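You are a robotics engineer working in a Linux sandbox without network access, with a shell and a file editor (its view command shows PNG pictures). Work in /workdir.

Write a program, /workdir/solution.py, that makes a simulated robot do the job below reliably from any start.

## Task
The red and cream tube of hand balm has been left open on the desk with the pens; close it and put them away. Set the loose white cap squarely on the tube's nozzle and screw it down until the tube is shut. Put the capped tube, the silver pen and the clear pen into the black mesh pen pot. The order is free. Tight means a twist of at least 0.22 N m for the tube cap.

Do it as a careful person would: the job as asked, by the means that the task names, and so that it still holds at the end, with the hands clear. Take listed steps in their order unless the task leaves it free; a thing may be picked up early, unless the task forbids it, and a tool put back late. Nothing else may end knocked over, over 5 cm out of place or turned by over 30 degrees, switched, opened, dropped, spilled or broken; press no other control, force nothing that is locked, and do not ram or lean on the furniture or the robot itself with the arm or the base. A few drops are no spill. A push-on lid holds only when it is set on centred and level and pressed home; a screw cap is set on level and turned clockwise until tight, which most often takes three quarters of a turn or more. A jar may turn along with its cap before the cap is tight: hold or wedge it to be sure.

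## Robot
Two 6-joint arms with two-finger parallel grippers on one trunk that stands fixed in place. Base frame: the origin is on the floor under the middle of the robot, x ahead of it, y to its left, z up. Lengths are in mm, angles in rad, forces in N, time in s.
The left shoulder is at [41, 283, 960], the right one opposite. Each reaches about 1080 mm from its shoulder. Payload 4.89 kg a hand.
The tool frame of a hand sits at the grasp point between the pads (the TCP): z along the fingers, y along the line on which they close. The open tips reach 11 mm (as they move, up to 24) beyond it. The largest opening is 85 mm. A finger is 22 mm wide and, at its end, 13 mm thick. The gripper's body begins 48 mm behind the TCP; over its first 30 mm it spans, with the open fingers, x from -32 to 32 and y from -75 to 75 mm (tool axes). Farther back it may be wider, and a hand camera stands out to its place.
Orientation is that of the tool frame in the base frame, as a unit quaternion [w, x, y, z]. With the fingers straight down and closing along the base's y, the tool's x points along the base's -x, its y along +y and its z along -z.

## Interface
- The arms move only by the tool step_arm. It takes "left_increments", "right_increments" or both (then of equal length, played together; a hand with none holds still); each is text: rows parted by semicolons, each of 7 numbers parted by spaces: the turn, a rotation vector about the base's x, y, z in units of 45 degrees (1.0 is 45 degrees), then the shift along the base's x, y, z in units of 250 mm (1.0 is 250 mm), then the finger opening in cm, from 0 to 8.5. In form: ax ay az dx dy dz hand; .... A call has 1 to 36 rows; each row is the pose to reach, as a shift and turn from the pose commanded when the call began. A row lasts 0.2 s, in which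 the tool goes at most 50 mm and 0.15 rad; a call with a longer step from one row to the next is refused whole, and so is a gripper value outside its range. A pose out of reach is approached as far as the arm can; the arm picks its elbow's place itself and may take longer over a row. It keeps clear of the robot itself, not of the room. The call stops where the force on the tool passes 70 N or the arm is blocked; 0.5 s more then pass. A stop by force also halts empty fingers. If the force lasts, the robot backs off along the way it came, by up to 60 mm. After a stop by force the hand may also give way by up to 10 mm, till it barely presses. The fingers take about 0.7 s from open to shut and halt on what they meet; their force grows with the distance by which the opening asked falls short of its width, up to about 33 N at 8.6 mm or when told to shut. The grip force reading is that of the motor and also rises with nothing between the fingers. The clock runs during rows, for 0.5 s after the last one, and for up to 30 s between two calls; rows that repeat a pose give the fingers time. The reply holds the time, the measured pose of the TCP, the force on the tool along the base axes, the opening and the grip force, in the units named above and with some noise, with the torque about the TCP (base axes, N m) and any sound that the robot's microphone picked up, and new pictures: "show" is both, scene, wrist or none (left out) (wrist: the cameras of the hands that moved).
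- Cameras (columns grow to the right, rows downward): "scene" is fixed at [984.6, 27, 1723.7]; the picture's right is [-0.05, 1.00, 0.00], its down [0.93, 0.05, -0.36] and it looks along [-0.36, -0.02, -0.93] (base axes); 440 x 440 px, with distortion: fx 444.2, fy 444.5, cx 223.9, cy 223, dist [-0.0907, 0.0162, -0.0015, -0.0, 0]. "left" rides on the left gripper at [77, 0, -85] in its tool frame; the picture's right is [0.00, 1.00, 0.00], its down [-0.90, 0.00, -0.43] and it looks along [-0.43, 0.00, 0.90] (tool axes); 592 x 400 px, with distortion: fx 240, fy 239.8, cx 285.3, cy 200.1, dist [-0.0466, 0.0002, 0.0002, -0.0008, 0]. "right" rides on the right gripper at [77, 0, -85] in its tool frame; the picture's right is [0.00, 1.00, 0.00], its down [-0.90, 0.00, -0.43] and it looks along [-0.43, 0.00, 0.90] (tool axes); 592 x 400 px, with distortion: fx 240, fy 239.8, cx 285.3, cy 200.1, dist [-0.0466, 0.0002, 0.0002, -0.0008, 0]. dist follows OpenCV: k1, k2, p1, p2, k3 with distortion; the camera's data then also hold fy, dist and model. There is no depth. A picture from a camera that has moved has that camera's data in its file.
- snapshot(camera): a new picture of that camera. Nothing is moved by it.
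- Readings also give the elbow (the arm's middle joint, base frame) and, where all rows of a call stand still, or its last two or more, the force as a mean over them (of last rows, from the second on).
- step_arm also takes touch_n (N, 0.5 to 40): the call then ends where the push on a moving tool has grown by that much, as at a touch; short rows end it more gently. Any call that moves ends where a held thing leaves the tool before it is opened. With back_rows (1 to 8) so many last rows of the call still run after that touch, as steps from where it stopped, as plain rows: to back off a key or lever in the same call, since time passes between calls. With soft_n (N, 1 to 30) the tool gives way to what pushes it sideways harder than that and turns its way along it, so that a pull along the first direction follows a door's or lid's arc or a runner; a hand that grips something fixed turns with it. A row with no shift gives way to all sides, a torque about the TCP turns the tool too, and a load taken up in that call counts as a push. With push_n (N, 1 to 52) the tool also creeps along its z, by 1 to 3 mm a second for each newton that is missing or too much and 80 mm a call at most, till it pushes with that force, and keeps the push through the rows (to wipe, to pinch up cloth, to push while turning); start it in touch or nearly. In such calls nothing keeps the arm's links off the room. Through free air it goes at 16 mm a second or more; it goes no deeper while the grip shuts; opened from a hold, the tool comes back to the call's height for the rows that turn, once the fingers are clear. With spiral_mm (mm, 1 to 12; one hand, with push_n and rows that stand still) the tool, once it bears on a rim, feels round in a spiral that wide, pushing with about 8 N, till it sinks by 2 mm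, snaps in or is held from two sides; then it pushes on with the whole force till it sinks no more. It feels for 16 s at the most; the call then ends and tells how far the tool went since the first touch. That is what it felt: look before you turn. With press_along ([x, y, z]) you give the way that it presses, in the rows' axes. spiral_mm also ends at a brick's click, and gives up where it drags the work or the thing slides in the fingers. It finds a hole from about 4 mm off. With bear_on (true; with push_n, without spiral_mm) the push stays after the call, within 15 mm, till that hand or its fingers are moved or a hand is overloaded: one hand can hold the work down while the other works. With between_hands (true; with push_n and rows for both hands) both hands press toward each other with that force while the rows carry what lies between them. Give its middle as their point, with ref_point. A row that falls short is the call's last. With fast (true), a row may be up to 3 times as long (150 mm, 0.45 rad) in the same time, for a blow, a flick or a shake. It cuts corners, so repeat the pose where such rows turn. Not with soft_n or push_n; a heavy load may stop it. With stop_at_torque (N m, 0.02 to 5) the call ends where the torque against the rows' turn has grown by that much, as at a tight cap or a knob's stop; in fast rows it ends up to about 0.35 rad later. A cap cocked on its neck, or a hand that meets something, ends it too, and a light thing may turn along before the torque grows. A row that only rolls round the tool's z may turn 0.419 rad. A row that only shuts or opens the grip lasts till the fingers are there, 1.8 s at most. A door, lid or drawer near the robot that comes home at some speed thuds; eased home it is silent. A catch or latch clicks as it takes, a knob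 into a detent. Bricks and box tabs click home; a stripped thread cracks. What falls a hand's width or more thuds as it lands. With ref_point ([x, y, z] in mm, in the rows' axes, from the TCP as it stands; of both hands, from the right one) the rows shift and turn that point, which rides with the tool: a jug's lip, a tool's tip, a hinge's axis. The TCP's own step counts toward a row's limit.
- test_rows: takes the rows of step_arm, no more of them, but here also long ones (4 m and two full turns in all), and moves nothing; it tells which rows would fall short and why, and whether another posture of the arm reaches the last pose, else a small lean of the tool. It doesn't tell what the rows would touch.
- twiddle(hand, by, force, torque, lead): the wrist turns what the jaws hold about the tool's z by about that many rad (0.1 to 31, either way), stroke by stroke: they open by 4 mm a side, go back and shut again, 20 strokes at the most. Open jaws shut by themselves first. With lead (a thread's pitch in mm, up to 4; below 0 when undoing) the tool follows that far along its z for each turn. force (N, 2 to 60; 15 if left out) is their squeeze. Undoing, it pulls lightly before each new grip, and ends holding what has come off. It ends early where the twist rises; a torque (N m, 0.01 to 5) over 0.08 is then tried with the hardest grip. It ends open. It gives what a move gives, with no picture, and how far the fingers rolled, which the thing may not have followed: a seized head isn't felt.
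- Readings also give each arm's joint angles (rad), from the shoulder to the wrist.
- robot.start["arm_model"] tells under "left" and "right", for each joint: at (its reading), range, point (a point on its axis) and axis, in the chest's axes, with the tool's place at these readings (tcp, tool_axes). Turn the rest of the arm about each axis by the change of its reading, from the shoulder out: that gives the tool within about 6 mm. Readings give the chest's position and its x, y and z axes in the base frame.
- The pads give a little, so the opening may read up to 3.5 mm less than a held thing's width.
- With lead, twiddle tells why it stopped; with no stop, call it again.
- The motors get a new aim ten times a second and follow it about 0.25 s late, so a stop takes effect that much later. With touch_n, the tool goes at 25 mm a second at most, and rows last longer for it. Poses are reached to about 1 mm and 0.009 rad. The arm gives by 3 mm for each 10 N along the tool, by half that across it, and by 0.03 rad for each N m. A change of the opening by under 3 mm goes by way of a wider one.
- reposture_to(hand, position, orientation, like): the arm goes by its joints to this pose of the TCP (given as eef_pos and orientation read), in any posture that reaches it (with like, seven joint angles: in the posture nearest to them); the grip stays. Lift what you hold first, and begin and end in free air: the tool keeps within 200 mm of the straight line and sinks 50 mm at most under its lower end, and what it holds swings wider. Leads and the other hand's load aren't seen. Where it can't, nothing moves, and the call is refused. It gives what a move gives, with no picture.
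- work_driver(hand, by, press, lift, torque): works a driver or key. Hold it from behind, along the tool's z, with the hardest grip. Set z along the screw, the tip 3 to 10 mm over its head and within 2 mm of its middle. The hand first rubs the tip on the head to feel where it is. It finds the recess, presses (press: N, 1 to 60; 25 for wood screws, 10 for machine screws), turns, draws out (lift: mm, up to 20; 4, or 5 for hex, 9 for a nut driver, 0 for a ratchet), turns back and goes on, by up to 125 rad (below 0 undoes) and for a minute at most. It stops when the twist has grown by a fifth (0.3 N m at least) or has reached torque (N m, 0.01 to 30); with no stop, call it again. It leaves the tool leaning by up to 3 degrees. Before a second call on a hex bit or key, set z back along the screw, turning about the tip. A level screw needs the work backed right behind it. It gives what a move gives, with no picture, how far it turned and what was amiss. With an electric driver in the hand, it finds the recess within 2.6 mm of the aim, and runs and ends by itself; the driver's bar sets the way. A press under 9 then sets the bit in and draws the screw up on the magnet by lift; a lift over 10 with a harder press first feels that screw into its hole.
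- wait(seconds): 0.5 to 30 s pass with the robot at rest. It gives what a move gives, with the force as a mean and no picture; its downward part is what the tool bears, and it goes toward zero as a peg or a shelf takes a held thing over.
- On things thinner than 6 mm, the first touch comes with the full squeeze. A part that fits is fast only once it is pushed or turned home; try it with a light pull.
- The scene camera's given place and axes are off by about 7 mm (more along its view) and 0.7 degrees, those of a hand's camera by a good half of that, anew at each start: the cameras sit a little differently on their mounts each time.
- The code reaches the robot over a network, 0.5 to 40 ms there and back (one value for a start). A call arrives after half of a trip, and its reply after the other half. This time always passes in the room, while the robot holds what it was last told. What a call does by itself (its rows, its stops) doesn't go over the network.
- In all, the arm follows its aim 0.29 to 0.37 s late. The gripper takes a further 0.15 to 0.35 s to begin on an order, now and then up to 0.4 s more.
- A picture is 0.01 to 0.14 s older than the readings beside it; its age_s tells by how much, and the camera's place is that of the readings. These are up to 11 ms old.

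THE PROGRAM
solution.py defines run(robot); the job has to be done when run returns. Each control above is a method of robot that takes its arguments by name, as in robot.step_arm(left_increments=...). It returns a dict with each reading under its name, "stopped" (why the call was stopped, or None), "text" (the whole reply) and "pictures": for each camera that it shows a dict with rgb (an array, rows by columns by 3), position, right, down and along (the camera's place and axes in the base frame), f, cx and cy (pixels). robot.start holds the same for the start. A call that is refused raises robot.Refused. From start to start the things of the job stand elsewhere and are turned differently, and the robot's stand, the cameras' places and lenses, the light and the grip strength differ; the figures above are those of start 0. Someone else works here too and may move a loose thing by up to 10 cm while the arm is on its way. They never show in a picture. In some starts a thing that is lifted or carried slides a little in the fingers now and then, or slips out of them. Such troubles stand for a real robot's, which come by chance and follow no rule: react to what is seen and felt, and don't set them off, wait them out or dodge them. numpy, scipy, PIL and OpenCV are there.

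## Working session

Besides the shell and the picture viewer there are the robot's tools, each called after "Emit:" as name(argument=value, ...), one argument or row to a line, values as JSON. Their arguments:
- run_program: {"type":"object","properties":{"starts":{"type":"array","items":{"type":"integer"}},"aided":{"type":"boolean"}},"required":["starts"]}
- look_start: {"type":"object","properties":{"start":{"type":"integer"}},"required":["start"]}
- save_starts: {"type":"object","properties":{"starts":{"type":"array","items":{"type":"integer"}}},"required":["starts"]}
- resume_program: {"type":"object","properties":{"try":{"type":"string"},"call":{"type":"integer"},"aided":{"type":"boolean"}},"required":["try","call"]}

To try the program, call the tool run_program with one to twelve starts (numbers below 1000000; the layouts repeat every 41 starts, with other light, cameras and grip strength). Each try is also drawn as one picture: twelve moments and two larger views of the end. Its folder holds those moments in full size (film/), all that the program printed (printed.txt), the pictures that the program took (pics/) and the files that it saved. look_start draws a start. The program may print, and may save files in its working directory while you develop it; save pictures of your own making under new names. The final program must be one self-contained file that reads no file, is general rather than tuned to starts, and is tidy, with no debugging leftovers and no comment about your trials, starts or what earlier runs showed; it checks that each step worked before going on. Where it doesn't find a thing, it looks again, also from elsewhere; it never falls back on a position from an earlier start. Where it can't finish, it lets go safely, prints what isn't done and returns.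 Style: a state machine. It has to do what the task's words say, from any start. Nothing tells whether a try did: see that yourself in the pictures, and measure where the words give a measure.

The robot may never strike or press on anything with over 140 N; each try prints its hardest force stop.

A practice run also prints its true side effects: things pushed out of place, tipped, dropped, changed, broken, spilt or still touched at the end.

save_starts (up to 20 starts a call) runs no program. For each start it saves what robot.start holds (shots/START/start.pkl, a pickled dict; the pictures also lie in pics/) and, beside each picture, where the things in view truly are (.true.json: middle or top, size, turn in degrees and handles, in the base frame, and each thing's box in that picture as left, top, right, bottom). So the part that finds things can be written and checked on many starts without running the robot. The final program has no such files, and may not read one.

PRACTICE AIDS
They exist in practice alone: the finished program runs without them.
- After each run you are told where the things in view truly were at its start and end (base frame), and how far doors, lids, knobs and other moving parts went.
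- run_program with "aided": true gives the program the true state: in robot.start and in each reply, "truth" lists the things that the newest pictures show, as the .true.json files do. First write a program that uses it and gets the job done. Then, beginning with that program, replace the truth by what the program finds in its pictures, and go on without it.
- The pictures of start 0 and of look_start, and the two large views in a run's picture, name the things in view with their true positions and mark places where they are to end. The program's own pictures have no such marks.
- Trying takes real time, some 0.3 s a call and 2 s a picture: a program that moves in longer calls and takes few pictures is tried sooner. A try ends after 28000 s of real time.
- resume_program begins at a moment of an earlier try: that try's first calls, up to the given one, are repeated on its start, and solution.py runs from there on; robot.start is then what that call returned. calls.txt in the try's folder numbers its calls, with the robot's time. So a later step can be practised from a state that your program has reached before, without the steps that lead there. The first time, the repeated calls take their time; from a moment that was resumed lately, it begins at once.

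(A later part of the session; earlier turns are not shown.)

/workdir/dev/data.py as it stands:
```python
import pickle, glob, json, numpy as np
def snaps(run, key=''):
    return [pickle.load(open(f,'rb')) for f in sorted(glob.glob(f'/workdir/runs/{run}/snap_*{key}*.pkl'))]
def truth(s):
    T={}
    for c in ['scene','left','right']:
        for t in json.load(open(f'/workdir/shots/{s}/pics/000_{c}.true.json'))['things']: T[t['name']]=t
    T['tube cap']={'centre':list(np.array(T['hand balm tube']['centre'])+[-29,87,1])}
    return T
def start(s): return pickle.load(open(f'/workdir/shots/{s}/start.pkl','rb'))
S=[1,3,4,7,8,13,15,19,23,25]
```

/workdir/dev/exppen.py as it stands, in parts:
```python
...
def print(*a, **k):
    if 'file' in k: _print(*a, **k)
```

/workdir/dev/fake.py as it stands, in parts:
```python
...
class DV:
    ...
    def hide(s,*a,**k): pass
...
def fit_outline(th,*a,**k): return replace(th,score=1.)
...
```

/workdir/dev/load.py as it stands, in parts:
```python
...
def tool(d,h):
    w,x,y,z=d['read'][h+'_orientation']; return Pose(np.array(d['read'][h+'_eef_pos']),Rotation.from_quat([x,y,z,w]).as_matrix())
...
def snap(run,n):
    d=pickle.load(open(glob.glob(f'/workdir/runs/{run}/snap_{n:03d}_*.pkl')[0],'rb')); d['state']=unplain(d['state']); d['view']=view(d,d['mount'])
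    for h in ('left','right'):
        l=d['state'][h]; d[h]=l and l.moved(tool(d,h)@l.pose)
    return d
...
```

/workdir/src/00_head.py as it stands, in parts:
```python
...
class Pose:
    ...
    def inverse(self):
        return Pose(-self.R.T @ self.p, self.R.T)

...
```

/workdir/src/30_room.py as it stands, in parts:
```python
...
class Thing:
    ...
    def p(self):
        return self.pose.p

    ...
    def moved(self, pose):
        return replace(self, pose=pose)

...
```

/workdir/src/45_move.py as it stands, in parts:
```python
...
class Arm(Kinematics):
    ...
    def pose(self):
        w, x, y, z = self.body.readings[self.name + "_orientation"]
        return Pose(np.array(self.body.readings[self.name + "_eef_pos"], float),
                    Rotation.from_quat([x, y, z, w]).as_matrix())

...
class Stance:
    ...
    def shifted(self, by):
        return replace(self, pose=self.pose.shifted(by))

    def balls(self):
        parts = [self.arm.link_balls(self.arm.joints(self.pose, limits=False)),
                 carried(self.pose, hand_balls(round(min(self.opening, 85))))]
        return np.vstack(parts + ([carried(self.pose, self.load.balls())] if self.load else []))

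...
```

```bash
cd /workdir; cat src/60_plan.py
```

```text
# ---------------------------------------------------------------------------------------------------- planning

TUBE_PITCH = 6.0            # the held tube leans away from the palm, which keeps the hand's camera off the cap
TUBE_GRIP = 16.0            # where the tube is gripped, along its axis
FLAT_GRIP = (0.0, 0.0, 8.0)     # the tube's middle in the left hand's axes, when it is held by its flat sides
WITHDRAW = 46.0             # how far the left hand has to draw back to be clear of the tube
SIDE_LOOK = 95.0            # where on that axis the right fingertips are while their camera looks at the tube
AROUND_CAP = 36.0           # the opening of the right fingers between two grips of the cap
CARRYING_LEAN = 26.0        # of the shut tube on its way to the pot
POT_PLAY = 38.0             # the pot is never left farther than this from where it stood
OPENING = {"pen": 26.0, "cap": 44.0, "tube": 50.0, "pot": 24.0}
WIDTH = {"pen": (5.0, 14.0), "cap": (12.0, 28.0), "tube": (22.0, 36.0), "flat": (8.0, 22.0)}


def both_ways(*values):
    return [sign * value for value in values for sign in (1, -1) if value or sign > 0]


def rotated(items, by):
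    return items and items[by % len(items):] + items[:by % len(items)]


def tilted(yaw, degrees):
    """Straight down, swung by this angle toward a bearing."""
    return heading(yaw) * np.sin(np.radians(degrees)) - Z * np.cos(np.radians(degrees))


def grasp(arm, thing, point, yaw, tilt, side=1, opening=None):
    """The stance whose fingertips rest on the desk beside a point, pointing toward a bearing by the tilt.

    With side 1 the camera is ahead of the fingers, with -1 behind. Its load is the thing as it will be held.
    """
    opening = opening or OPENING[thing.kind]
    axes = frame(tilted(yaw, tilt), side * heading(yaw))
    tips = np.r_[point[:2], point[2] + 11 * abs(np.sin(np.radians(tilt)))]
    pose = Pose(tips - tip_reach(opening) * axes[:, 2], axes)
    return Stance(arm, pose, opening, thing.moved(pose.inverse() @ thing.pose))


class Planner:
    """Finds grasps and places that the arms can reach without touching anything else."""

    def __init__(self, body):
        self.body, self.room, self.left, self.right = body, body.room, body.left, body.right

    def free_arms(self):
        return [arm for arm in (self.left, self.right) if not arm.load]

    def beside(self, arm):
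        """Where the other arm will be: at home, unless it holds something."""
        return arm.other.stance() if arm.other.load else arm.other.stance(arm.other.home)

    def approachable(self, stance, thing, beside=None):
        """Whether the empty hand can come down to this stance from above."""
        if any(stance.arm.joints(stance.pose.shifted(up * Z)) is None for up in (0, HOVER)):
            return False
        empty, beside = replace(stance, load=None), (beside or self.beside(stance.arm)).balls()
        return all(empty.shifted(up * Z).gap([thing], beside) > need for up, need in ((6, 4.5), (22, 6), (HOVER, 8)))

    def has_way(self, stance):
        """Whether the empty hand can travel from home to the place over this stance."""
        arm = stance.arm
        return arm.route(arm.stance(arm.home, stance.opening), stance.pose.shifted(HOVER * Z), beside=self.beside(arm))

    def lookouts(self, point, distance, targets=(), way=-Z):
        """Stances from which a free hand's camera looks at a point, about this way, and sees the targets."""
        options, tilts, swings, rolls = [], (0, 15, 30, 42), both_ways(0, 25), both_ways(0, 70, 150)
        for arm, tilt, swing, roll in itertools.product(self.free_arms(), tilts, swings, rolls):
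            yaw = bearing(point - arm.shoulder) + swing
            axes = frame(tilted(yaw, tilt), -heading(yaw)) @ turn(Z, roll)
            sight = axes @ unit([-0.17, 0, 1])
            eye = point - distance * sight
            cost = angle_between(sight, way) + 0.05 * abs(roll) + 0.03 * np.linalg.norm(eye - arm.pose.p)
            options.append((cost, arm.stance(Pose(eye - axes @ CAMERA, axes)), eye))
        for _, stance, eye in sorted(options, key=lambda option: option[0]):
            if all(self.room.pot_distance(np.linspace(eye, target, 30)).min() > 5 for target in targets) \
                    and stance.gap(beside=self.beside(stance.arm).balls()) > 20:
                yield stance

    # ------------------------------------------------------------------------------------------ capping

    def tube_grasp(self, tube):
        return grasp(self.left, tube, tube.under(TUBE_GRIP), bearing(tube.axis), TUBE_SLOPE + TUBE_PITCH)

    def tube_in_reach(self, tube):
        stance = self.tube_grasp(tube)
        return self.approachable(stance, tube) and self.has_way(stance)

    @staticmethod
    def over_nozzle(tube, palm, height, sideways=False):
        """The right hand on the tube's axis, with its fingertips at this place on it.

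        Its camera is opposite the left palm, or else looks at the tube from the robot's side.
        """
        axes = frame(-tube.axis, cross(palm.z, Z) if sideways else palm.z)
        return Pose(tube.at(height + tip_reach(2 * CAP_RADIUS)), axes)

    @staticmethod
    def flat_gripped(tube, palm):
        """The tube as it sits in the left hand after a quarter turn."""
        return tube.moved(Pose(palm.apply(FLAT_GRIP), frame(tube.axis, palm.z)))

    def stations(self, load):
        """Stances of the left hand that hold the tube up for the right one, the lowest and most upright first."""
        room, options = self.room, []
        for inside, y, z, yaw, pitch in itertools.product(range(60, 190, 20), range(-150, 251, 50), (85, 105, 135),
                                                          range(-125, -69, 9), (0, 5, 10, 15, 20, 25)):
            place = np.array([room.origin[0] + inside, y, room.desk + z])
            cost = pitch + 0.2 * z + ((180 - inside) / 18) ** 2 + 0.15 * max(0, 190 - flat_distance(place, room.pot.p))
            options.append((cost + 0.02 * abs(y - 80), place, yaw, pitch))
        used = set()
        for _, place, yaw, pitch in sorted(options, key=lambda option: option[0]):
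            stance = self.left.stance(Pose(place, frame(tilted(yaw, 90 - pitch), Z)), 30.0, load)
            if tuple(place[:2]) in used or self.left.joints(stance.pose) is None:
                continue
            tube = load.moved(stance.pose @ load.pose)
            flat = self.flat_gripped(tube, stance.pose)
            over = [self.right.stance(self.over_nozzle(held, stance.pose, height, sideways), AROUND_CAP)
                    for held, height, sideways in ((tube, CAP_SHUT, False), (tube, CAP_SHUT, True),
                                                   (flat, CAP_SHUT + 5, False), (tube, SIDE_LOOK + 15, True))]
            q, withdrawn = self.left.joints(stance.pose), replace(stance.shifted(-WITHDRAW * stance.pose.z), load=None)
            if q[2] > 0.35 and q[4] > 0.25 and all(self.right.joints(s.pose, limits=False)[2] > 0.42 for s in over) \
                    and all(s.gap() > 15 for s in over + [stance]) and withdrawn.gap() > 12:
                used.add(tuple(place[:2]))
                yield stance, over[-1].pose

    def cap_grasps(self, cap):
        """The right hand's grasps of the standing cap from straight above."""
        grasps = [grasp(self.right, cap, cap.under(), yaw, 0) for yaw in (-120, -150, -90, 180, -60, 150, -30)]
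        return [g for g in grasps if self.approachable(g, cap, self.left.stance(self.left.home))]

    def waits(self, load):
        """Stances in which the left hand can wait with the tube low over the desk."""
        for x, y, yaw in itertools.product(range(70, 320, 40), range(100, 420, 50), (-90, -50)):
            tube = lying("tube", self.room.origin + [x, y, 0], yaw, self.room.desk + HOVER)
            stance = self.left.stance(tube.pose @ load.pose.inverse(), 30.0, load)
            if self.room.from_clutter(tube.p) > 35 and stance.gap() > 15:
                yield stance

    def capping(self, cap, load):
        """Where the left hand waits with the tube, how the right one takes the cap, and where they meet; or None."""
        grasps = self.cap_grasps(cap)
        lifts = [replace(g.shifted(HOVER * Z), opening=2 * CAP_RADIUS) for g in grasps]
        waits = [wait for wait in self.waits(load) if any(self.approachable(g, cap, wait) for g in grasps)]
        stations = list(itertools.islice(self.stations(load), 8)) if grasps else []
        for ceiling, (station, over) in itertools.product((20, 300), stations):
            if not any(self.right.route(lifted, over, [cap], self.left.stance(self.left.home)) for lifted in lifts):
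                continue
            waits.sort(key=lambda wait: flat_distance(wait.pose.p, station.pose.p + 170 * Y)
                       - 4 * min(self.room.from_clutter(wait.held.p), 70))
            for wait, (g, lifted) in itertools.product([station] + waits[:12], zip(grasps, lifts)):
                way = self.approachable(g, cap, wait) and self.right.route(lifted, over, [cap], wait)
                if way and max(pose.p[2] for pose in way) < over.p[2] + ceiling \
                        and self.left.route(wait, station.pose, [cap], replace(lifted, pose=over)):
                    return wait, g, station, over
        return None

    # ------------------------------------------------------------------------------------------ stowing

    def in_pot(self, thing, azimuth, lean, roll):
        """The thing standing in the pot and leaning on its rim toward this bearing."""
        axis = -tilted(azimuth + 180, lean)
        foot, at_rim = (TUBE_TAIL, 20.0) if thing.kind == "tube" else (-thing.length / 2, 28.0)
        offset = at_rim - (POT_HEIGHT - POT_FLOOR) * np.tan(np.radians(lean))
        place = self.room.pot.p + offset * heading(azimuth) + POT_FLOOR * Z - foot * axis
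        return thing.moved(Pose(place, frame(axis, heading(azimuth + 90)) @ turn(Z, roll)))

    @staticmethod
    def slanted(pose, load):
        """The hand's pose, swung about the held tube's tail until the tube leans well onto its flat side.

        Should it fall like this, it stays near where it lands; an upright tube can spring off the desk.
        """
        tube = load.moved(pose @ load.pose)
        tail, swing = tube.at(TUBE_TAIL), turn(cross(Z, tube.axis), CARRYING_LEAN - angle_between(tube.axis, Z))
        return Pose(tail, swing) @ pose.shifted(-tail)

    def stowing(self, arm, load, avoid=()):
        """The stance in which to let the load go in the pot, and the height above it from which to lower it."""
        room, beside, now, options = self.room, self.beside(arm).balls(), arm.joints(arm.pose, limits=False), []
        taken = np.vstack([thing.balls() for thing in room.stowed] + [np.array([[0, 0, 0, 0]])])
        leans = (12, 18, 24) if load.kind == "tube" else (11,)
        rolls = (0, 180, 30, 150, -30, -150) if load.kind == "tube" else range(0, 360, 20)
        for azimuth, lean in itertools.product(range(-180, 180, 20), leans):
            balls = self.in_pot(load, azimuth, lean, 0).balls()
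            space = min((cdist(balls[:, :3], taken[:, :3]) - balls[:, 3:] - taken[:, 3]).min(), 14)
            cost = lean - 3 * space + sum(30 * (angle_between(heading(azimuth), way) < 45) for way in avoid)
            cost += 0.4 * max(0, 70 - room.from_loss(room.pot.p + 130 * heading(azimuth)))     # where it would topple
            for roll in rolls:
                pose = self.in_pot(load, azimuth, lean, roll).pose @ load.pose.inverse()
                q = arm.joints(pose)
                if q is not None and q[4] > 0.4:
                    strain = 4 * np.abs(q - now).max() + 0.15 * angle_between(pose.z, -Z) + 30 * max(0, 0.6 - q[2])
                    if load.kind == "tube":
                        strain += 18 * abs(np.sin(np.radians(roll)))
                        strain += 40 * (arm.joints(self.slanted(pose.shifted(1.3 * POT_HEIGHT * Z), load)) is None)
                    options.append((cost + strain, pose))
        for _, pose in sorted(options, key=lambda option: option[0])[:150]:
            lowest = (carried(pose, load.balls()) @ [0, 0, 1, -1]).min()
            entry = room.desk + POT_HEIGHT + arm.MARGIN + 2 - lowest
            if arm.stance(pose.shifted(entry * Z), 24.0, load).gap(room.stowed, beside) < 6:
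                continue
            for up in (2, 5, 9, 13):
                stance = arm.stance(pose.shifted(up * Z), WIDTH[load.kind][1] + 8)
                if stance.gap(beside=beside) > 3:
                    if all(stance.shifted(h * Z).gap(beside=beside) > 10 for h in (12, 35, 70)):
                        return stance, entry - up
                    break
        return None

    def pen_lookouts(self, pen):
        return self.lookouts(pen.p, 230, pen.at([-85, 0, 85]))

    def pen_in_view(self, pen):
        return any(self.pen_lookouts(pen))

    def pen_in_reach(self, pen):
        return self.pen_in_view(pen) and self.pen_grasp(pen)

    def pen_grasp(self, pen):
        """A grasp near the button, tilted toward the tip, from which the pen can go into the pot tip first."""
        arms = sorted((self.left, self.right), key=lambda arm: flat_distance(arm.shoulder, pen.p))
        for tilt, arm, side in itertools.product((26, 34, 18, 42), arms, (1, -1)):
            stance = grasp(arm, pen, pen.under(pen.length / 2 - 34), bearing(-pen.axis), tilt, side)
            if self.approachable(stance, pen) and self.stowing(arm, stance.load) and self.has_way(stance):
                return stance
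        return None

    # ------------------------------------------------------------------------------------------ moving things

    def loose_grasps(self, thing):
        """Any grasps that serve to shift a thing on the desk, the plainest first."""
        tilts, arms, options = both_ways(0, 12, 22, 31, 40, 48, 56), self.free_arms(), []
        if thing.kind == "pen":
            skews, places = both_ways(0, 12, 25, 38, 50, 60), both_ways(0, 20, 38, 55)
        elif thing.kind == "tube":
            skews, places = both_ways(0, 15, 28, 40, 50), (TUBE_GRIP, TUBE_GRIP + 14, TUBE_GRIP - 14)
        else:
            skews, places = (0, 90, *both_ways(22, 68)) if thing.lies else range(-90, 90, 15), both_ways(0, 5)
        for skew, along, tilt, arm, side, tight in itertools.product(skews, places, tilts, arms, (1, -1), (0, 1)):
            swing = thing.lies * (skew - 90 * round(skew / 90) * (thing.kind == "cap"))
            cost = abs(tilt) + 2.5 * abs(swing) + 0.02 * flat_distance(arm.shoulder, thing.p) + 2 * side + 45 * tight
            cost += abs(along - places[0]) * (0.5 if thing.kind == "pen" else 3)
            options.append((cost, arm, skew, swing, along, tilt, side, OPENING[thing.kind] - 10 * tight))
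        for _, arm, skew, swing, along, tilt, side, opening in sorted(options, key=lambda option: option[0]):
            yaw = bearing(thing.axis) + skew
            point = thing.under() + along * heading(yaw) if thing.kind == "cap" else thing.under(along)
            held = thing.moved(Pose(point, turn(Z, swing)) @ thing.pose.shifted(-point))    # the fingers line it up
            slant = np.radians(abs(swing))
            opening += 22 * np.tan(slant) + np.mean(WIDTH[thing.kind]) * (1 / np.cos(slant) - 1)
            stance = grasp(arm, held, point, yaw, tilt, side, min(opening, 85))
            if self.approachable(stance, thing) and (not swing or self.lies_free(held, thing, 0)):
                yield stance

    def righting_grasps(self, cap):
        """Slanted grasps of a tumbled cap. Put down with the opposite slant, it is a quarter turn nearer upright."""
        yaws = [bearing(-cap.axis)] if cap.lies else range(-180, 180, 30)
        for (tilt, side), arm, yaw in itertools.product(((35, -1), (55, 1), (28, -1), (62, 1)), self.free_arms(), yaws):
            beyond = (CAP_HEIGHT / 2 if cap.lies else CAP_RADIUS) - 0.5 - 11 * np.cos(np.radians(tilt))
            held = cap.moved(Pose(cap.p, frame(cap.axis, heading(yaw - 90))))
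            stance = grasp(arm, held, cap.under() + beyond * heading(yaw), yaw, tilt, side)
            if self.approachable(stance, cap):
                yield stance

    @staticmethod
    def righted(cap):
        """The cap as it rests after a quarter turn about its x axis."""
        height = cap.level + (CAP_HEIGHT / 2 if cap.lies else CAP_RADIUS)
        return cap.moved(Pose(np.r_[cap.p[:2], height], cap.pose.R @ turn(X, -90)))

    def cap_in_reach(self, cap):
        return any(self.cap_grasps(cap) if cap.upright else self.righting_grasps(cap))

    def lies_free(self, moved, thing, gap):
        balls = moved.balls()
        others = np.vstack([t.balls() for t in self.room.things if t is not thing] + [np.zeros((1, 4))])
        return min((self.room.from_clutter(balls[:, :3]) - balls[:, 3]).min(),
                   (self.room.from_edge(balls) - 25).min(), (self.room.pot_distance(balls[:, :3]) - balls[:, 3]).min(),
                   (cdist(balls[:, :2], others[:, :2]) - balls[:, 3:] - others[:, 3]).min()) > gap

    def shifting(self, thing, wanted, attempt=0, righting=False):
        """A grasp of the thing, and a stance in which to set it down so that wanted(thing) holds; or None.

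        Later attempts begin with other grasps.
        """
        room, verdicts = self.room, {}
        places = [room.origin + [x, y, 0] for x in range(50, 300, 25) for y in range(-200, 330, 25)]
        spins = range(-165, 181, 15) if thing.lies or righting else range(-90, 91, 45)
        grasps = list(itertools.islice(self.righting_grasps(thing) if righting else self.loose_grasps(thing), 16))
        for stance in filter(self.has_way, rotated(grasps, 3 * max(attempt - 1, 0))):
            arm, held = stance.arm, self.righted(stance.held) if righting else stance.held
            facing = 15 * round(bearing(held.pose.R[:, 0]) / 15)
            options = [(flat_distance(place, held.p) + 0.8 * abs(spin) + 0.8 * max(0, 110 - room.from_edge(place)),
                        index, (facing + spin) % 360) for index, place in enumerate(places) for spin in spins]
            for _, index, yaw in sorted(options):
                laid, key = self.relaid(held, places[index], yaw), (index, yaw * held.lies)
                down = replace(stance, pose=laid.pose @ stance.load.pose.inverse())
                q = arm.joints(down.pose)
                if q is None or q[2] < 0.4 or not verdicts.get(key, True) or not self.approachable(down, thing):
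                    continue
                verdicts[key] = verdicts.get(key) or self.suits(laid, thing, wanted)
                start = replace(stance.shifted(HOVER * Z), opening=WIDTH[thing.kind][1])
                if verdicts[key] and arm.route(start, down.pose.shifted(HOVER * Z), [thing], self.beside(arm)):
                    return stance, down
        return None

    def blockers(self, thing):
        """The things without which this one could be grasped, each with a test of whether it is out of the way."""
        for other in [other for other in self.room.things if other is not thing]:
            if cdist(other.balls()[:, :2], thing.balls()[:, :2]).min() < 70:
                with self.room.supposing(other, None):
                    stance = next(self.loose_grasps(thing), None)
                if stance:
                    yield other, lambda _, stance=stance: self.approachable(stance, thing)

    def nudging(self, home, distances, things, attempt=0, away=None):
        """A pinch of the pot's rim, and a shift of the pot that leaves these things in reach; or None.

        The pot is to end at one of these distances from its home, at the first if possible, and farther from `away`.
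        """
        room, pot, pinches = self.room, self.room.pot, []
        for tilt, side, arm, yaw, across in itertools.product((0, 15, 30), (1, -1), (self.left, self.right),
                                                              range(0, 360, 20), (90, -90)):
            rim = pot.at(POT_HEIGHT - 22) + (POT_RADIUS - 1) * heading(yaw + across)
            pinches += filter(lambda pinch: self.approachable(pinch, pot), [grasp(arm, pot, rim, yaw, tilt, side)])
        loose = np.vstack([thing.balls() for thing in room.things] + [np.zeros((1, 4))])
        rings = [circle(home, np.eye(3), distance, 16) for distance in distances]
        for place in itertools.chain(*(sorted(ring, key=lambda p: flat_distance(p, pot.p)) for ring in rings)):
            way, moved = np.linspace(pot.p, place, 9), standing("pot", place, room.desk)
            gaps = np.minimum.reduce([(cdist(way[:, :2], loose[:, :2]) - loose[:, 3]).min(1),
                                      room.from_clutter(way), room.from_edge(way)]) - POT_RADIUS
            if gaps.min() < min(gaps[0], 8) or gaps[-1] < 8 \
                    or away and flat_distance(place, away.p) < flat_distance(pot.p, away.p) + 8:
                continue
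            with room.supposing(pot, moved):
                fit = [pinch for pinch in pinches if self.approachable(pinch.shifted(place - pot.p), moved)]
                if not fit or not all(any(itertools.islice(self.loose_grasps(thing), 5, 6)) for thing in things):
                    continue
            for pinch in filter(self.has_way, rotated(fit, 7 * attempt)):
                return pinch, place - pot.p
        return None

    def laying(self, arm):
        """A stance in which the hand can put its load down on a free part of the desk, or None."""
        room, held, resting = self.room, arm.held, arm.load.moved(arm.rest @ arm.load.pose)
        places = [room.origin + [x, y, 0] for x in range(70, 300, 30) for y in range(-200, 330, 30)]
        options = []
        for place, yaw in itertools.product(places, range(-180, 180, 30)):
            pose = self.relaid(resting, place, yaw).pose @ arm.load.pose.inverse()
            cost = flat_distance(place, held.p) + 40 * turned(pose.R, arm.pose.R)
            options.append((cost + 1.5 * max(0, 130 - room.from_edge(place)), place, yaw, pose))
        for _, place, yaw, pose in sorted(options, key=lambda option: option[0]):
            stance = arm.stance(pose, OPENING[held.kind], arm.load)
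            if self.lies_free(self.relaid(resting, place, yaw), None, 30) \
                    and self.approachable(stance, None, arm.other.stance()) \
                    and arm.route(arm.stance(), pose.shifted(HOVER * Z)):
                return stance
        return None

    @staticmethod
    def relaid(thing, place, yaw):
        """The thing at another place of the desk, turned about the vertical until its x axis has this bearing."""
        spin = turn(Z, yaw - bearing(thing.pose.R[:, 0]))
        return replace(thing, pose=Pose(place + (thing.p[2] - thing.level) * Z, spin @ thing.pose.R), level=place[2])

    def suits(self, laid, thing, wanted):
        """Whether the thing, laid like this, would lie free and be as wanted, even if it came to rest a little off."""
        if not self.lies_free(laid, thing, 22):
            return False
        for x, y, spin in ((0, 0, 0), (5, 5, 4), (5, -5, -4), (-6, 0, 0)):
            moved = laid.moved(Pose(laid.p + [x, y, 0], turn(Z, spin) @ laid.pose.R))
            with self.room.supposing(thing, moved):
                if not wanted(moved):
                    return False
        return True
```

```bash
cd /workdir/dev; cat lg.sh; cat load.py | head -80; ls ../runs | tail -30; grep -h "tube in hand" ../runs/03[3-6]*/printed.txt | cut -c1-220 | head -70
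```

```text
#!/bin/bash
# lg.sh run from to : compact log
awk -v a=${2:-0} -v b=${3:-9999} '{n=substr($1,2)+0; if(n>=a&&n<=b)print}' /workdir/runs/$1/log.txt | grep -v 'STATE' | sed 's/hand balm //g; s/  */ /g; s/\[ /[/g; s/\.0\b//g' | cut -c1-${4:-200}
import glob,time,sys
for f in sorted(glob.glob('/workdir/src/[0-9]*.py')): exec(compile(open(f).read(),f,'exec'))
from data import *
from PIL import Image
np.set_printoptions(suppress=True,precision=2,linewidth=170)
cal=pickle.load(open('/workdir/dev/cal.pkl','rb'))
def true_room(s):
    T=truth(s); c=T['hand balm tube']['centre']; room=Room([c[0]-149,c[1]-143,752.5])
    room.pot=standing('pot',T['pen pot']['centre'],752.5)
    room.things=[lying('tube',c,-91,752.5),standing('cap',T['tube cap']['centre'],752.5)]+[lying('pen',T[n]['centre'],T[n]['yaw'],752.5,length=L) for n,L in (('silver pen',147),('clear pen',159))]
    return room
def tool(d,h):
    w,x,y,z=d['read'][h+'_orientation']; return Pose(np.array(d['read'][h+'_eef_pos']),Rotation.from_quat([x,y,z,w]).as_matrix())
KIN={'left':Kinematics(1),'right':Kinematics(-1)}
def mask(v,read):
    for h,k in KIN.items():
        T=tool({'read':read},h); w=read[h+'_gripper_width']
        v.hide([T.apply(list(itertools.product(*zip(a,b)))) for a,b in hand_boxes(w)],k.link_balls(k.joints(T,limits=False)))
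    return v
def view(d,mount=np.zeros(6)): return mask(View(d['pic'],mount),d['read'])
def show(im,name='a'): Image.fromarray(np.clip(im,0,255).astype(np.uint8)).save(f'/workdir/pics/{name}.png')
def tile(ims,cols):
    ims=list(ims); h=max(i.shape[0] for i in ims); w=max(i.shape[1] for i in ims)
    W=np.zeros((h*((len(ims)+cols-1)//cols),w*cols,3))
    for k,i in enumerate(ims): W[k//cols*h:k//cols*h+i.shape[0],k%cols*w:k%cols*w+i.shape[1]]=i
    return W
class FakeRobot:
    Refused=RuntimeError
    def __init__(s,st): s.start=st
def fake_body(s):
    b=Body(FakeRobot(start(s))); b.room=true_room(s)
    for a in (b.left,b.right): b.readings[a.name+'_eef_pos']=list(a.home.p)
    return b
def ps(P): return f'{P.p.round()} z:{bearing(P.z):.0f}/{angle_between(P.z,-Z):.0f} x:{bearing(P.R[:,0]):.0f}'
def unplain(x):
    if isinstance(x,(list,tuple)) and len(x)==3 and isinstance(x[0],str) and x[0]=='Pose': return Pose(x[1],x[2])
    if isinstance(x,dict) and 'kind' in x: return Thing(**{'level':752.6,**{k:unplain(v) for k,v in x.items()}})
    if isinstance(x,dict): return {k:unplain(v) for k,v in x.items()}
    if isinstance(x,(list,tuple)): return [unplain(v) for v in x]
    return x
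def snap(run,n):
    d=pickle.load(open(glob.glob(f'/workdir/runs/{run}/snap_{n:03d}_*.pkl')[0],'rb')); d['state']=unplain(d['state']); d['view']=view(d,d['mount'])
    for h in ('left','right'):
        l=d['state'][h]; d[h]=l and l.moved(tool(d,h)@l.pose)
    return d
def crop(v,c,half=45,scale=4,things=(),cols=((0,255,0),(255,0,255),(0,255,255))):
    c=v.project(c); im=cv2.warpAffine(np.clip(v.rgb*(0.9+0.4*(v.cover>5000)[...,None]),0,255),np.array([[scale,0,(half-c[0])*scale],[0,scale,(half-c[1])*scale]]),(int(2*half*scale),)*2,flags=cv2.INTER_CUBIC)
    for th,col in zip(things,cols):
      for pts,_,_ in outline(th,v.pose.p):
        for q in (v.project(th.pose.apply(pts))-c+half)*scale if len(pts) else []: cv2.circle(im,(int(round(q[0])),int(round(q[1]))),1,col,-1)
    return im
def body_at(run,n):
    d=snap(run,n); b=Body(FakeRobot(d['read'])); o,pot,things,stowed=d['state']['room']; b.room=Room(o); b.room.pot,b.room.things,b.room.stowed=pot,things,stowed
    b.left.load,b.right.load=d['state']['left'],d['state']['right']; return b,Planner(b),d
def put(arm,pose,opening=None):
    q=Rotation.from_matrix(pose.R).as_quat(); r=arm.body.readings; r[arm.name+'_eef_pos']=list(pose.p); r[arm.name+'_orientation']=[q[3],*q[:3]]
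    if opening is not None: r[arm.name+'_gripper_width']=opening
034_start86
035_start125
036_start164
036_start165
036_start166
036_start169
036_start170
036_start171
036_start174
036_start175
036_start176
036_start177
036_start178
036_start180
037_start164
037_start171
037_start174
037_start175
037_start176
037_start180
038_start164
038_start176
038_start205
038_start217
038_start246
038_start258
039_start164
039_start171
039_start176
039_start217
```

```bash
cd /workdir; cat src/55_fit.py
```

```text
# ---------------------------------------------------------------------------------------------------- measuring
#
# An outline is a list of (points, outward, colour): points in the thing's own axes that should lie on an edge in the
# picture, the way out across that edge, and a measure of colour that falls that way.

STRIP = 0.5


def pale(rgb):
    return (rgb[..., 1] + rgb[..., 2]) / 2


def rosy(rgb):
    return rgb[..., 0] + rgb[..., 2] - 2 * rgb[..., 1]


def grey(rgb):
    return 1.5 * (rgb[..., 2] - rgb[..., 0])


def flanks(eye, along, section):
    """Where the sight from the eye grazes a body at these places on its z axis, and the way out there.

    section(along) gives the half axes of the body's elliptic section.
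    """
    (width, depth), (next_width, next_depth) = section(along), section(along + 1)
    u, v, level = eye[0] / width, eye[1] / depth, np.ones((2, len(along)))
    for _ in range(5):
        angles = np.arctan2(v, u) + [[-1], [1]] * np.arccos(np.clip(level / np.hypot(u, v), -0.99, 0.99))
        c, s = np.cos(angles), np.sin(angles)
        taper = c * c * (next_width / width - 1) + s * s * (next_depth / depth - 1)
        level = (level + 1 + (eye[2] - along) * taper) / 2
    points = np.stack([width * c, depth * s, np.broadcast_to(along, c.shape)], -1).reshape(-1, 3)
    return points, unit(np.stack([c / width, s / depth, 0 * c], -1).reshape(-1, 3))


def end_edge(eye, height, radius, facing, count=28):
    """The part of a cylinder's end that is seen against the background; facing is 1 for its top, -1 for its foot."""
    outward = circle(np.zeros(3), np.eye(3), 1.0, count)
    points = radius * outward + height * Z
    shown = (((eye - points) * outward).sum(1) > 0) != (facing * (eye[2] - height) > 0)
    return points[shown], outward[shown] + facing * Z


def cylinder_outline(eye, low, high, radius, colour, count=28):
    sides = flanks(eye, np.linspace(low + 1.5, high - 1.5, 5), lambda _: (radius, radius))
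    ends = end_edge(eye, low, radius, -1, count), end_edge(eye, high, radius, 1, count)
    return [(*edge, colour) for edge in (sides, *ends)]


def tube_outline(eye, capped):
    (first, second, third), shoulder = TUBE_BANDS, TUBE_SHOULDER
    edges = []
    for low, high, colour in ((first, second, pale), (second, third, rosy), (third, shoulder, pale)):
        edges.append((*flanks(eye, np.arange(low + 2.5, high - 1, 3), tube_section), colour))
    for along, way in ((first, -1), (second, 1), (third, -1), (TUBE_LINE, 1)):
        width, depth = tube_section(along)
        outward = circle(np.zeros(3), np.eye(3), 1.0, 24)
        points = outward * [width, depth, 0] + along * Z
        shown = (unit(eye - points) * unit(outward / [width, depth, 1])).sum(1) > 0.45
        edges.append((points[shown], np.tile(way * Z, (shown.sum(), 1)), pale))
    if capped:
        return edges
    points, outward = end_edge(eye, shoulder, 11.5, 1, 20)
    beside = np.abs(points @ cross(Z, unit(eye * [1, 1, 0]))) > NOZZLE_RADIUS + 1.5
    edges.append((points[beside], outward[beside], pale))
    if abs(unit(eye - NOZZLE_TOP * Z)[2]) < 0.65:
        edges += cylinder_outline(eye, NOZZLE_FOOT + 1, NOZZLE_TOP, NOZZLE_RADIUS, pale, 12)[::2]
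    return edges


def outline(thing, eye):
    eye = thing.pose.inverse().apply(eye)
    if thing.kind == "tube":
        return tube_outline(eye, thing.capped)
    if thing.kind == "cap":
        return cylinder_outline(eye, -CAP_HEIGHT / 2, CAP_HEIGHT / 2, CAP_RADIUS, pale)
    return cylinder_outline(eye, 0.0, POT_HEIGHT, POT_RADIUS, grey, 60)


def seek_edges(thing, view, reach, aloft):
    """For each point of the outline that is in view: its normal in the picture, the edge found along that normal
    within reach (mm), the pixel's size there, and how clear the edge is (0 to 1).

    A thing aloft has an unknown background, which may be lighter than the thing or darker.
    """
    found = []
    for local, outward, colour in outline(thing, view.pose.p):
        if not len(local):
            continue
        points, outward = thing.pose.apply(local), outward @ thing.pose.R.T
        sight = points - view.pose.p
        along = np.cross(np.cross(thing.axis, local @ thing.pose.R.T), sight)
        flank = np.abs(outward @ thing.axis) < 1e-6
        across = np.where(flank[:, None], outward, along * np.sign((along * outward).sum(1))[:, None])
        pixels, size = view.project(points), np.linalg.norm(sight, axis=1) / view.K[0, 0]
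        normals = unit(view.project(points + 0.1 * unit(across)) - pixels)
        offsets = np.arange(-1, 1.001, 1 / 16) * (reach / size.mean() + 2)
        step = offsets[1] - offsets[0]
        rgb, seen = view.colours(pixels[:, None] + offsets[:, None] * normals[:, None], view.depth(points)[:, None])
        fall = -ndimage.gaussian_filter1d(colour(rgb), 0.7 / step, axis=1, order=1, mode="nearest") / step
        if aloft:
            fall = np.maximum(fall, -0.5 * fall)
        best = np.argmax((fall * (1 - 0.4 * (offsets / offsets[-1]) ** 2))[:, 1:-1], 1) + 1
        before, peak, after = (fall[np.arange(len(best)), best + k] for k in (-1, 0, 1))
        bend = np.minimum(before + after - 2 * peak, -1e-6)
        offset = offsets[best] + step * np.clip(0.5 * (before - after) / bend, -1, 1)
        clear = np.clip((peak - 1.5) / 5, 0, 1)
        found.append(np.column_stack([local, normals, pixels + offset[:, None] * normals, size, clear])[seen[:, 16]])
    found = np.vstack(found)
    return found[:, :3], found[:, 3:5], found[:, 5:7], found[:, 7], found[:, 8]


def fit_outline(thing, views, axes, spread, aloft=False):
    """Move the thing until its outline lies on the edges in the views.

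    `spread` tells how far it may be off: shifts along the given axes and turns about them, through its middle.
    The score of the result is the share of its outline that lies on clear edges.
    """
    pivot, steps = Pose(thing.p, axes), np.diag(spread)[np.flatnonzero(spread)]
    local, x, ones = pivot.inverse() @ thing.pose, np.zeros(len(steps)), np.eye(len(steps))
    for reach in (6.0, 3.0, 1.5, 1.2):
        edges = [seek_edges(thing, view, reach, aloft) for view in views]
        sizes, clear = (np.concatenate([edge[k] for edge in edges]) for k in (3, 4))
        if len(clear) < 8:
            return replace(thing, score=0.0)

        def gaps(x):
            pose = pivot.nudged(x @ steps) @ local
            return sizes * np.concatenate([((view.project(pose.apply(points)) - found) * normals).sum(1)
                                           for view, (points, normals, found, _, _) in zip(views, edges)])

        first, change = gaps(x), 0 * x
        slopes = np.column_stack([(gaps(x + 0.01 * one) - first) / 0.01 for one in ones])
        for _ in range(8):                  # least squares, weighted anew each time against stray edges
            weighted = slopes.T * clear ** 2 / np.hypot(1, clear * (first + slopes @ change) * 4 / reach)
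            pull = 1 / np.hypot(1, (x + change) * 4 / reach)
            change = -np.linalg.solve(weighted @ slopes + np.diag(pull), weighted @ first + pull * x)
        x = x + change
        thing = thing.moved(pivot.nudged(x @ steps) @ local)
    return replace(thing, score=float(np.mean(clear * (np.abs(gaps(x)) < 1.0 + 0.4 * sizes))))


def fit_on_desk(thing, views):
    """As fit_outline, for a thing that can only shift on the desk and turn on it."""
    return fit_outline(thing, views, np.eye(3), [10, 10, 0, 0, 0, 10 * thing.lies])


def measure_rim(tube, views, aloft=False):
    """Where the rim of the cap is on the tube's axis, or None if the tube has no cap on."""
    cap = fit_outline(cap_on(tube), views, tube.pose.R, [1.5, 0, 3, 0, 0, 0], aloft)
    log("rim", rim_height(cap, tube), cap.score, tube.pose.inverse().apply(cap.p)) if aloft else 0  #DEV
    return rim_height(cap, tube) if cap.score > 0.5 and rim_height(cap, tube) > TUBE_SHOULDER else None


def fit_cap(cap, views):
    """The cap, standing or on its side, whichever fits best. Which end is open is left undecided."""
    ways = [standing("cap", cap.p, cap.level)] + [lying("cap", cap.p, yaw, cap.level) for yaw in range(0, 180, 30)]
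    return fit_on_desk(max((fit_on_desk(way, views) for way in ways), key=lambda way: way.score), views)


def face_cap(cap, views):
    """The cap, turned end for end if need be, or None if no end is seen. Its mouth is a rim round a dark inside."""
    votes = []
    for view, facing in itertools.product(views, (1, -1)):
        eye, level = cap.pose.inverse().apply(view.pose.p), facing * CAP_HEIGHT / 2
        slant = facing * unit(eye - level * Z)[2]
        if slant > 0.3:
            rim = (end_edge(eye, level, 1.0, facing)[0] * [1, 1, 0])[None] * np.linspace(10, 12, 9)[:, None, None]
            inside = np.array([circle(np.zeros(3), np.eye(3), radius, 24) for radius in (3, 5, 7, 8)])
            rim, inside = (lightness(view.sample(cap.pose.apply(points + level * Z))[0]) for points in (rim, inside))
            hollow = np.median(rim.max(0)) - np.percentile(inside, 25)
            face_cap.debug.append((facing, round(slant, 2), round(hollow, 2)))  #DEV
            votes.append(facing * slant * np.clip(0.17 - hollow, -0.17, 0.17))
    return cap.moved(cap.pose.nudged([0, 0, 0, 180 * (sum(votes) < 0), 0, 0])) if votes else None
face_cap.debug = []  #DEV


def pen_strip(pen, view, side):
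    """The picture along a pen's line in cells of STRIP mm, with the places along it and across it."""
    along, across = np.arange(-125, 125.01, STRIP), np.arange(-side, side + 0.01, STRIP)
    return *view.sample(grid(pen.p, pen.pose.R[:, 0], pen.axis, across, along)), along, across


def fit_pen_line(pen, view, side):
    """Shift the pen by up to `side` and turn it a little onto the ridge in the picture.

    The score of the result is the share of its visible length that lies on a ridge.
    """
    rgb, seen, along, across = pen_strip(pen, view, side + 18)
    line, flank = cv2.blur(tones(rgb, 11), (7, 15)), round(9 / STRIP)
    ridge = np.maximum(np.minimum(*contrasts(line, np.roll(line, flank, 0), np.roll(line, -flank, 0))), -0.1) * seen
    trials = np.array(list(itertools.product(np.arange(-side, side + 0.1, 0.5), np.linspace(-side, side, 25) / 100)))
    columns = np.flatnonzero(np.abs(along) < pen.length / 2 - 10)
    rows = np.round((trials[:, :1] + trials[:, 1:] * along[columns] - across[0]) / STRIP).astype(int)
    best = np.argmax(ridge[rows, columns].mean(1) - 0.05 * np.abs(trials[:, 1]))
    shown = seen[rows[best], columns]
    score = (ridge[rows[best], columns][shown] > 0.12).mean() if shown.sum() * STRIP > 20 else 0.0
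    offset, slope = trials[best][:, None] * pen.pose.R[:, 0]
    return lying("pen", pen.p + offset, bearing(pen.axis + slope), pen.level, length=pen.length, score=score)


def measure_pen(pen, view):
    """A pen's line and both its ends from close by, or None. Its button is at the end with the black clip."""
    pen = fit_pen_line(fit_pen_line(pen, view, 9.0), view, 3.0)
    rgb, seen, along, across = pen_strip(pen, view, 12.0)
    lanes = (tones(rgb, 11)[rows].mean(0) for rows in (np.abs(across) < 1.6, across < -8, across > 8))
    ridge, seen = np.maximum(*contrasts(*lanes)), seen[np.abs(across) < 5].all(0)
    level = max(np.median(ridge[np.abs(along) < 50]), 0.05)
    total = np.r_[0, np.cumsum(np.clip(ridge / level - 0.45, -0.45, 0.45) * seen)]
    runs = [(total[n:] - total[:-n], n) for n in range(round(138 / STRIP), round(166 / STRIP))]
    gains, count = max(runs, key=lambda run: run[0].max())
    first = int(gains.argmax())
    if pen.score < 0.75 or not np.pad(seen, 8)[first:first + count + 16].all():
        return None
    value = cv2.blur(np.log(rgb.max(-1) + 8), (15, 1))
    shade = cv2.morphologyEx(value, cv2.MORPH_BLACKHAT, np.ones((13, 1))) - 0.5 * value
    shade = shade[np.abs(across) < 5.6, first:first + count].max(0)
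    clip = slice(round(14 / STRIP), round(42 / STRIP))
    way = 1 if shade[::-1][clip].mean() > shade[clip].mean() else -1
    measure_pen.debug = (rgb[:, max(first - 20, 0):first + count + 20], shade[::-1][clip].mean() - shade[clip].mean())  #DEV
    return lying("pen", pen.at(along[first:first + count].mean()), bearing(way * pen.axis), pen.level,
                 length=count * STRIP, score=pen.score)
```

```bash
cd /workdir/dev; grep -h "tube in hand" ../runs/03[3-6]*/log.txt | sed 's/  */ /g' | cut -c1-230 | head -60; ./lg.sh 036_start169 95 125 330
```

```text
[87 166s] tube in hand <tube [-15.6 0.1 16.6] ax -0/84 s 0.90> ([-16.8 -1.1 17.5] z 0/96 x -90) 0.83
[100 210s] tube in hand <tube [-16.8 -1.1 17.5] ax 0/84 s 0.83> ([-17.4 -0.9 17.9] z -1/98 x -90) 0.83
[123 239s] tube in hand <tube [-15.6 0.2 16.5] ax 0/84 s 0.89> ([-20.3 -0.8 18.5] z -0/95 x -90) 0.81
[136 283s] tube in hand <tube [-20.3 -0.8 18.5] ax -0/85 s 0.81> ([-22.2 -0.6 18.6] z -1/97 x -91) 0.74
[182 376s] tube in hand <tube [-15.3 0.6 17. ] ax -0/84 s 0.90> ([-18.2 -0.7 18.6] z -0/95 x -90) 0.80
[194 403s] tube in hand <tube [-18.2 -0.7 18.6] ax -0/85 s 0.80> ([-20.4 -0.3 19. ] z -1/99 x -91) 0.77
[224 466s] tube in hand <tube [-15.1 0.2 16.8] ax 0/84 s 0.95> ([-16.8 -0.9 17.8] z -0/94 x -90) 0.74
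[238 494s] tube in hand <tube [-16.8 -0.9 17.8] ax -0/86 s 0.74> ([-19.3 -0.7 19. ] z -1/98 x -91) 0.71
[84 166s] tube in hand <tube [-15.8 -0.4 17.4] ax 0/84 s 0.87> ([-16.7 -0.5 16.9] z 0/98 x -90) 0.83
[98 211s] tube in hand <tube [-16.7 -0.5 16.9] ax 0/82 s 0.83> ([-16.7 -0.2 16.3] z 0/99 x -89) 0.77
[110 209s] tube in hand <tube [-14.6 0.4 16.6] ax -0/84 s 0.86> ([-15.3 -0.5 17.3] z 0/97 x -90) 0.85
[125 255s] tube in hand <tube [-15.3 -0.5 17.3] ax 0/83 s 0.85> ([-15. -0.2 17.9] z -0/95 x -90) 0.91
[463 908s] tube in hand <tube [-15.7 0.5 16.8] ax -0/84 s 0.85> ([-16.2 0.1 16.3] z -0/97 x -90) 0.89
[478 954s] tube in hand <tube [-16.2 0.1 16.3] ax -0/83 s 0.89> ([-16.5 -0.5 18.3] z -1/98 x -91) 0.82
[102 195s] tube in hand <tube [-15.4 -0.4 16.9] ax 0/84 s 0.85> ([-16.2 1.1 19. ] z -1/95 x -91) 0.77
[117 241s] tube in hand <tube [-16.2 1.1 19. ] ax -1/85 s 0.77> ([-15.5 1.3 17.3] z -1/95 x -91) 0.75
[61 123s] tube in hand <tube [-15.5 -0.3 17.1] ax 0/84 s 0.87> ([-15.2 0.6 16.1] z 0/98 x -90) 0.78
[74 168s] tube in hand <tube [-15.2 0.6 16.1] ax 0/82 s 0.78> ([-15.6 1.5 17. ] z 0/97 x -90) 0.73
[481 943s] tube in hand <tube [-15.7 0.3 16.9] ax -0/84 s 0.76> ([-15.9 1.1 18.9] z -1/96 x -91) 0.79
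[496 989s] tube in hand <tube [-15.9 1.1 18.9] ax -1/84 s 0.79> ([-15.4 1. 17.7] z 0/96 x -90) 0.79
[87 170s] tube in hand <tube [-15. -0.1 16.6] ax 0/84 s 0.85> ([-15.1 -0.2 17.2] z 0/97 x -90) 0.78
[101 217s] tube in hand <tube [-15.1 -0.2 17.2] ax 0/83 s 0.78> ([-15. 0.1 17.3] z -1/96 x -90) 0.78
[88 164s] tube in hand <tube [-15.4 0.2 17.1] ax 0/84 s 0.83> ([-15.3 -0.7 17.9] z 1/96 x -89) 0.86
[103 211s] tube in hand <tube [-15.3 -0.7 17.9] ax 1/84 s 0.86> ([-14.9 -0.2 17.3] z -0/95 x -90) 0.86
[90 172s] tube in hand <tube [-15.1 0.2 16.5] ax 0/84 s 0.84> ([-16.4 0.6 18.4] z -0/97 x -90) 0.81
[105 217s] tube in hand <tube [-16.4 0.6 18.4] ax -0/83 s 0.81> ([-16. 0.4 18.1] z -0/97 x -91) 0.83
[140 283s] tube in hand <tube [-15. -0.6 16.4] ax 0/84 s 0.92> ([-17.1 0.5 18.3] z 0/97 x -90) 0.72
[154 310s] tube in hand <tube [-17.1 0.5 18.3] ax 0/83 s 0.72> ([-17. 0.5 17.9] z 0/97 x -90) 0.77
[110 208s] tube in hand <tube [-15. -0.4 16.6] ax 0/84 s 0.90> ([-17.5 -0.3 17.7] z -1/97 x -90) 0.56
[257 492s] tube in hand <tube [-15.1 -0.2 16.4] ax 0/84 s 0.94> ([-18.7 0.1 18.7] z -0/95 x -90) 0.86
[272 538s] tube in hand <tube [-18.7 0.1 18.7] ax -0/85 s 0.86> ([-18.5 -0. 17.5] z -0/96 x -90) 0.88
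[97 192s] tube in hand <tube [-15.9 0.1 16.6] ax -0/84 s 0.87> ([-16.5 0.3 17.5] z -1/97 x -91) 0.81
[110 235s] tube in hand <tube [-16.5 0.3 17.5] ax -1/83 s 0.81> ([-16.5 -0.2 17.5] z -0/96 x -90) 0.87
[179 368s] tube in hand <tube [-15.6 -0.2 18. ] ax -0/84 s 0.98> ([-15.9 0.4 19.1] z -1/97 x -91) 0.78
[193 396s] tube in hand <tube [-15.9 0.4 19.1] ax -1/83 s 0.78> ([-15.8 0. 18.7] z -0/97 x -91) 0.89
[130 254s] tube in hand <tube [-15.3 0. 17.1] ax -0/84 s 0.87> ([-15.2 -0.2 18.5] z 1/94 x -89) 0.79
[143 300s] tube in hand <tube [-15.2 -0.2 18.5] ax 1/86 s 0.79> ([-14.8 0.6 17.1] z 0/94 x -90) 0.85
[85 165s] tube in hand <tube [-14.5 0.3 17.1] ax 0/84 s 0.84> ([-15.2 -0.4 17. ] z 0/97 x -89) 0.81
[100 211s] tube in hand <tube [-15.2 -0.4 17. ] ax 0/83 s 0.81> ([-14.7 0. 17.4] z -1/97 x -89) 0.76
[84 166s] tube in hand <tube [-15.7 -0.1 17.2] ax -0/84 s 0.91> ([-16.4 -0.8 17.7] z -0/96 x -90) 0.85
[98 213s] tube in hand <tube [-16.4 -0.8 17.7] ax -0/84 s 0.85> ([-16.5 -0.9 18. ] z -1/96 x -90) 0.84
[87 167s] tube in hand <tube [-15.4 0.6 16.8] ax -1/84 s 0.82> ([-15.6 -1. 16.6] z 1/97 x -89) 0.75
[101 213s] tube in hand <tube [-15.6 -1. 16.6] ax 1/83 s 0.75> ([-16. -0.8 17.5] z -1/97 x -91) 0.81
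[87 164s] tube in hand <tube [-15.4 -0.1 16.6] ax 0/84 s 0.87> ([-18.3 0.5 17.5] z 0/97 x -90) 0.85
[102 210s] tube in hand <tube [-18.3 0.5 17.5] ax 0/83 s 0.85> ([-17.7 -0.4 16.8] z 0/98 x -90) 0.85
[137 273s] tube in hand <tube [-15.1 -0.5 16.4] ax -0/84 s 0.96> ([-16.5 0.5 17.5] z -1/97 x -91) 0.82
[151 300s] tube in hand <tube [-16.5 0.5 17.5] ax -1/83 s 0.82> ([-16.2 -0.4 16.9] z -1/97 x -91) 0.88
[87 169s] tube in hand <tube [-15.3 -1.2 16.4] ax 0/84 s 0.85> ([-21.2 0.3 17.9] z -0/98 x -90) 0.84
[102 216s] tube in hand <tube [-21.2 0.3 17.9] ax -0/82 s 0.84> ([-20.8 0.5 16.9] z -1/99 x -91) 0.82
[114 217s] tube in hand <tube [-15.3 -0.3 16.7] ax -0/84 s 0.91> ([-15.4 -1. 17.3] z 0/96 x -90) 0.84
[127 260s] tube in hand <tube [-15.4 -1. 17.3] ax 0/84 s 0.84> ([-15.2 -1. 17.2] z -0/96 x -90) 0.88
[99 189s] touch [-0.5 0. -0.4]
[103 194s] grip 23.50
[110 208s] tube in hand <tube [-15. -0.4 16.6] ax 0/84 s 0.90> ([-17.5 -0.3 17.7] z -1/97 x -90) 0.56
[114 213s] cap in hand <cap [0.1 -0.6 16.5] ax -72/179 s 1.00> ([0. -0.6 16.7] z -95/0 x -90) 0.92
[117 217s] pre 56.94 tube:[787, 138, 815]t12 tube cap:[783, 123, 883]t12
[118 220s] set False 47.07 tube:[787, 138, 815]t12 tube cap:[784, 126, 873]t12 [1.2, 0.1, 0.5]
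[122 226s] pre 57.46 tube:[787, 138, 815]t12 tube cap:[784, 124, 884]t12
[123 229s] set False 46.44 tube:[787, 138, 815]t12 tube cap:[784, 126, 873]t12 [-0.5, 0.1, 0.1]
```

```bash
cd /workdir/dev; cat > t96.py <<'E'
from load import *
log=lambda *a:None
import re
for run in sorted(glob.glob('/workdir/runs/03[3-6]_*')):
    run=run.split('/')[-1]
    for line in open(f'/workdir/runs/{run}/log.txt'):
        if 'tube in hand' not in line: continue
        n=int(line[1:].split()[0])
        try: a,b=snap(run,n),snap(run,n-1)
        except Exception as e: print(run,n,'nosnap',e); continue
        views=[]
        for d in (a,b):
            v=d['view']
            if d['right'] is not None and 'right' in str(glob.glob(f'/workdir/runs/{run}/snap_{n if d is a else n-1:03d}_*')): v.hide(balls=d['right'].balls())
            views.append(v)
        T=tool(a,'left'); tube=a['left']
        out=[]
        t=time.time()
        for s in (0,6,12,-5):
            f=fit_outline(tube.moved(tube.pose.shifted(-s*tube.axis)),views,T.R,[5,1,4,2,6,2],aloft=True)
            out.append(f'{(T.inverse()@f.pose).p[0]:6.1f} {f.score:.2f}')
        print(run,n,' | '.join(out),f'{time.time()-t:.2f}')
E
python3 t96.py 2>&1 | tail -52
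```

```text
Traceback (most recent call last):
  File "/workdir/dev/t96.py", line 6, in <module>
    for line in open(f'/workdir/runs/{run}/log.txt'):
                ~~~~^^^^^^^^^^^^^^^^^^^^^^^^^^^^^^^^
FileNotFoundError: [Errno 2] No such file or directory: '/workdir/runs/033_start101/log.txt'
```

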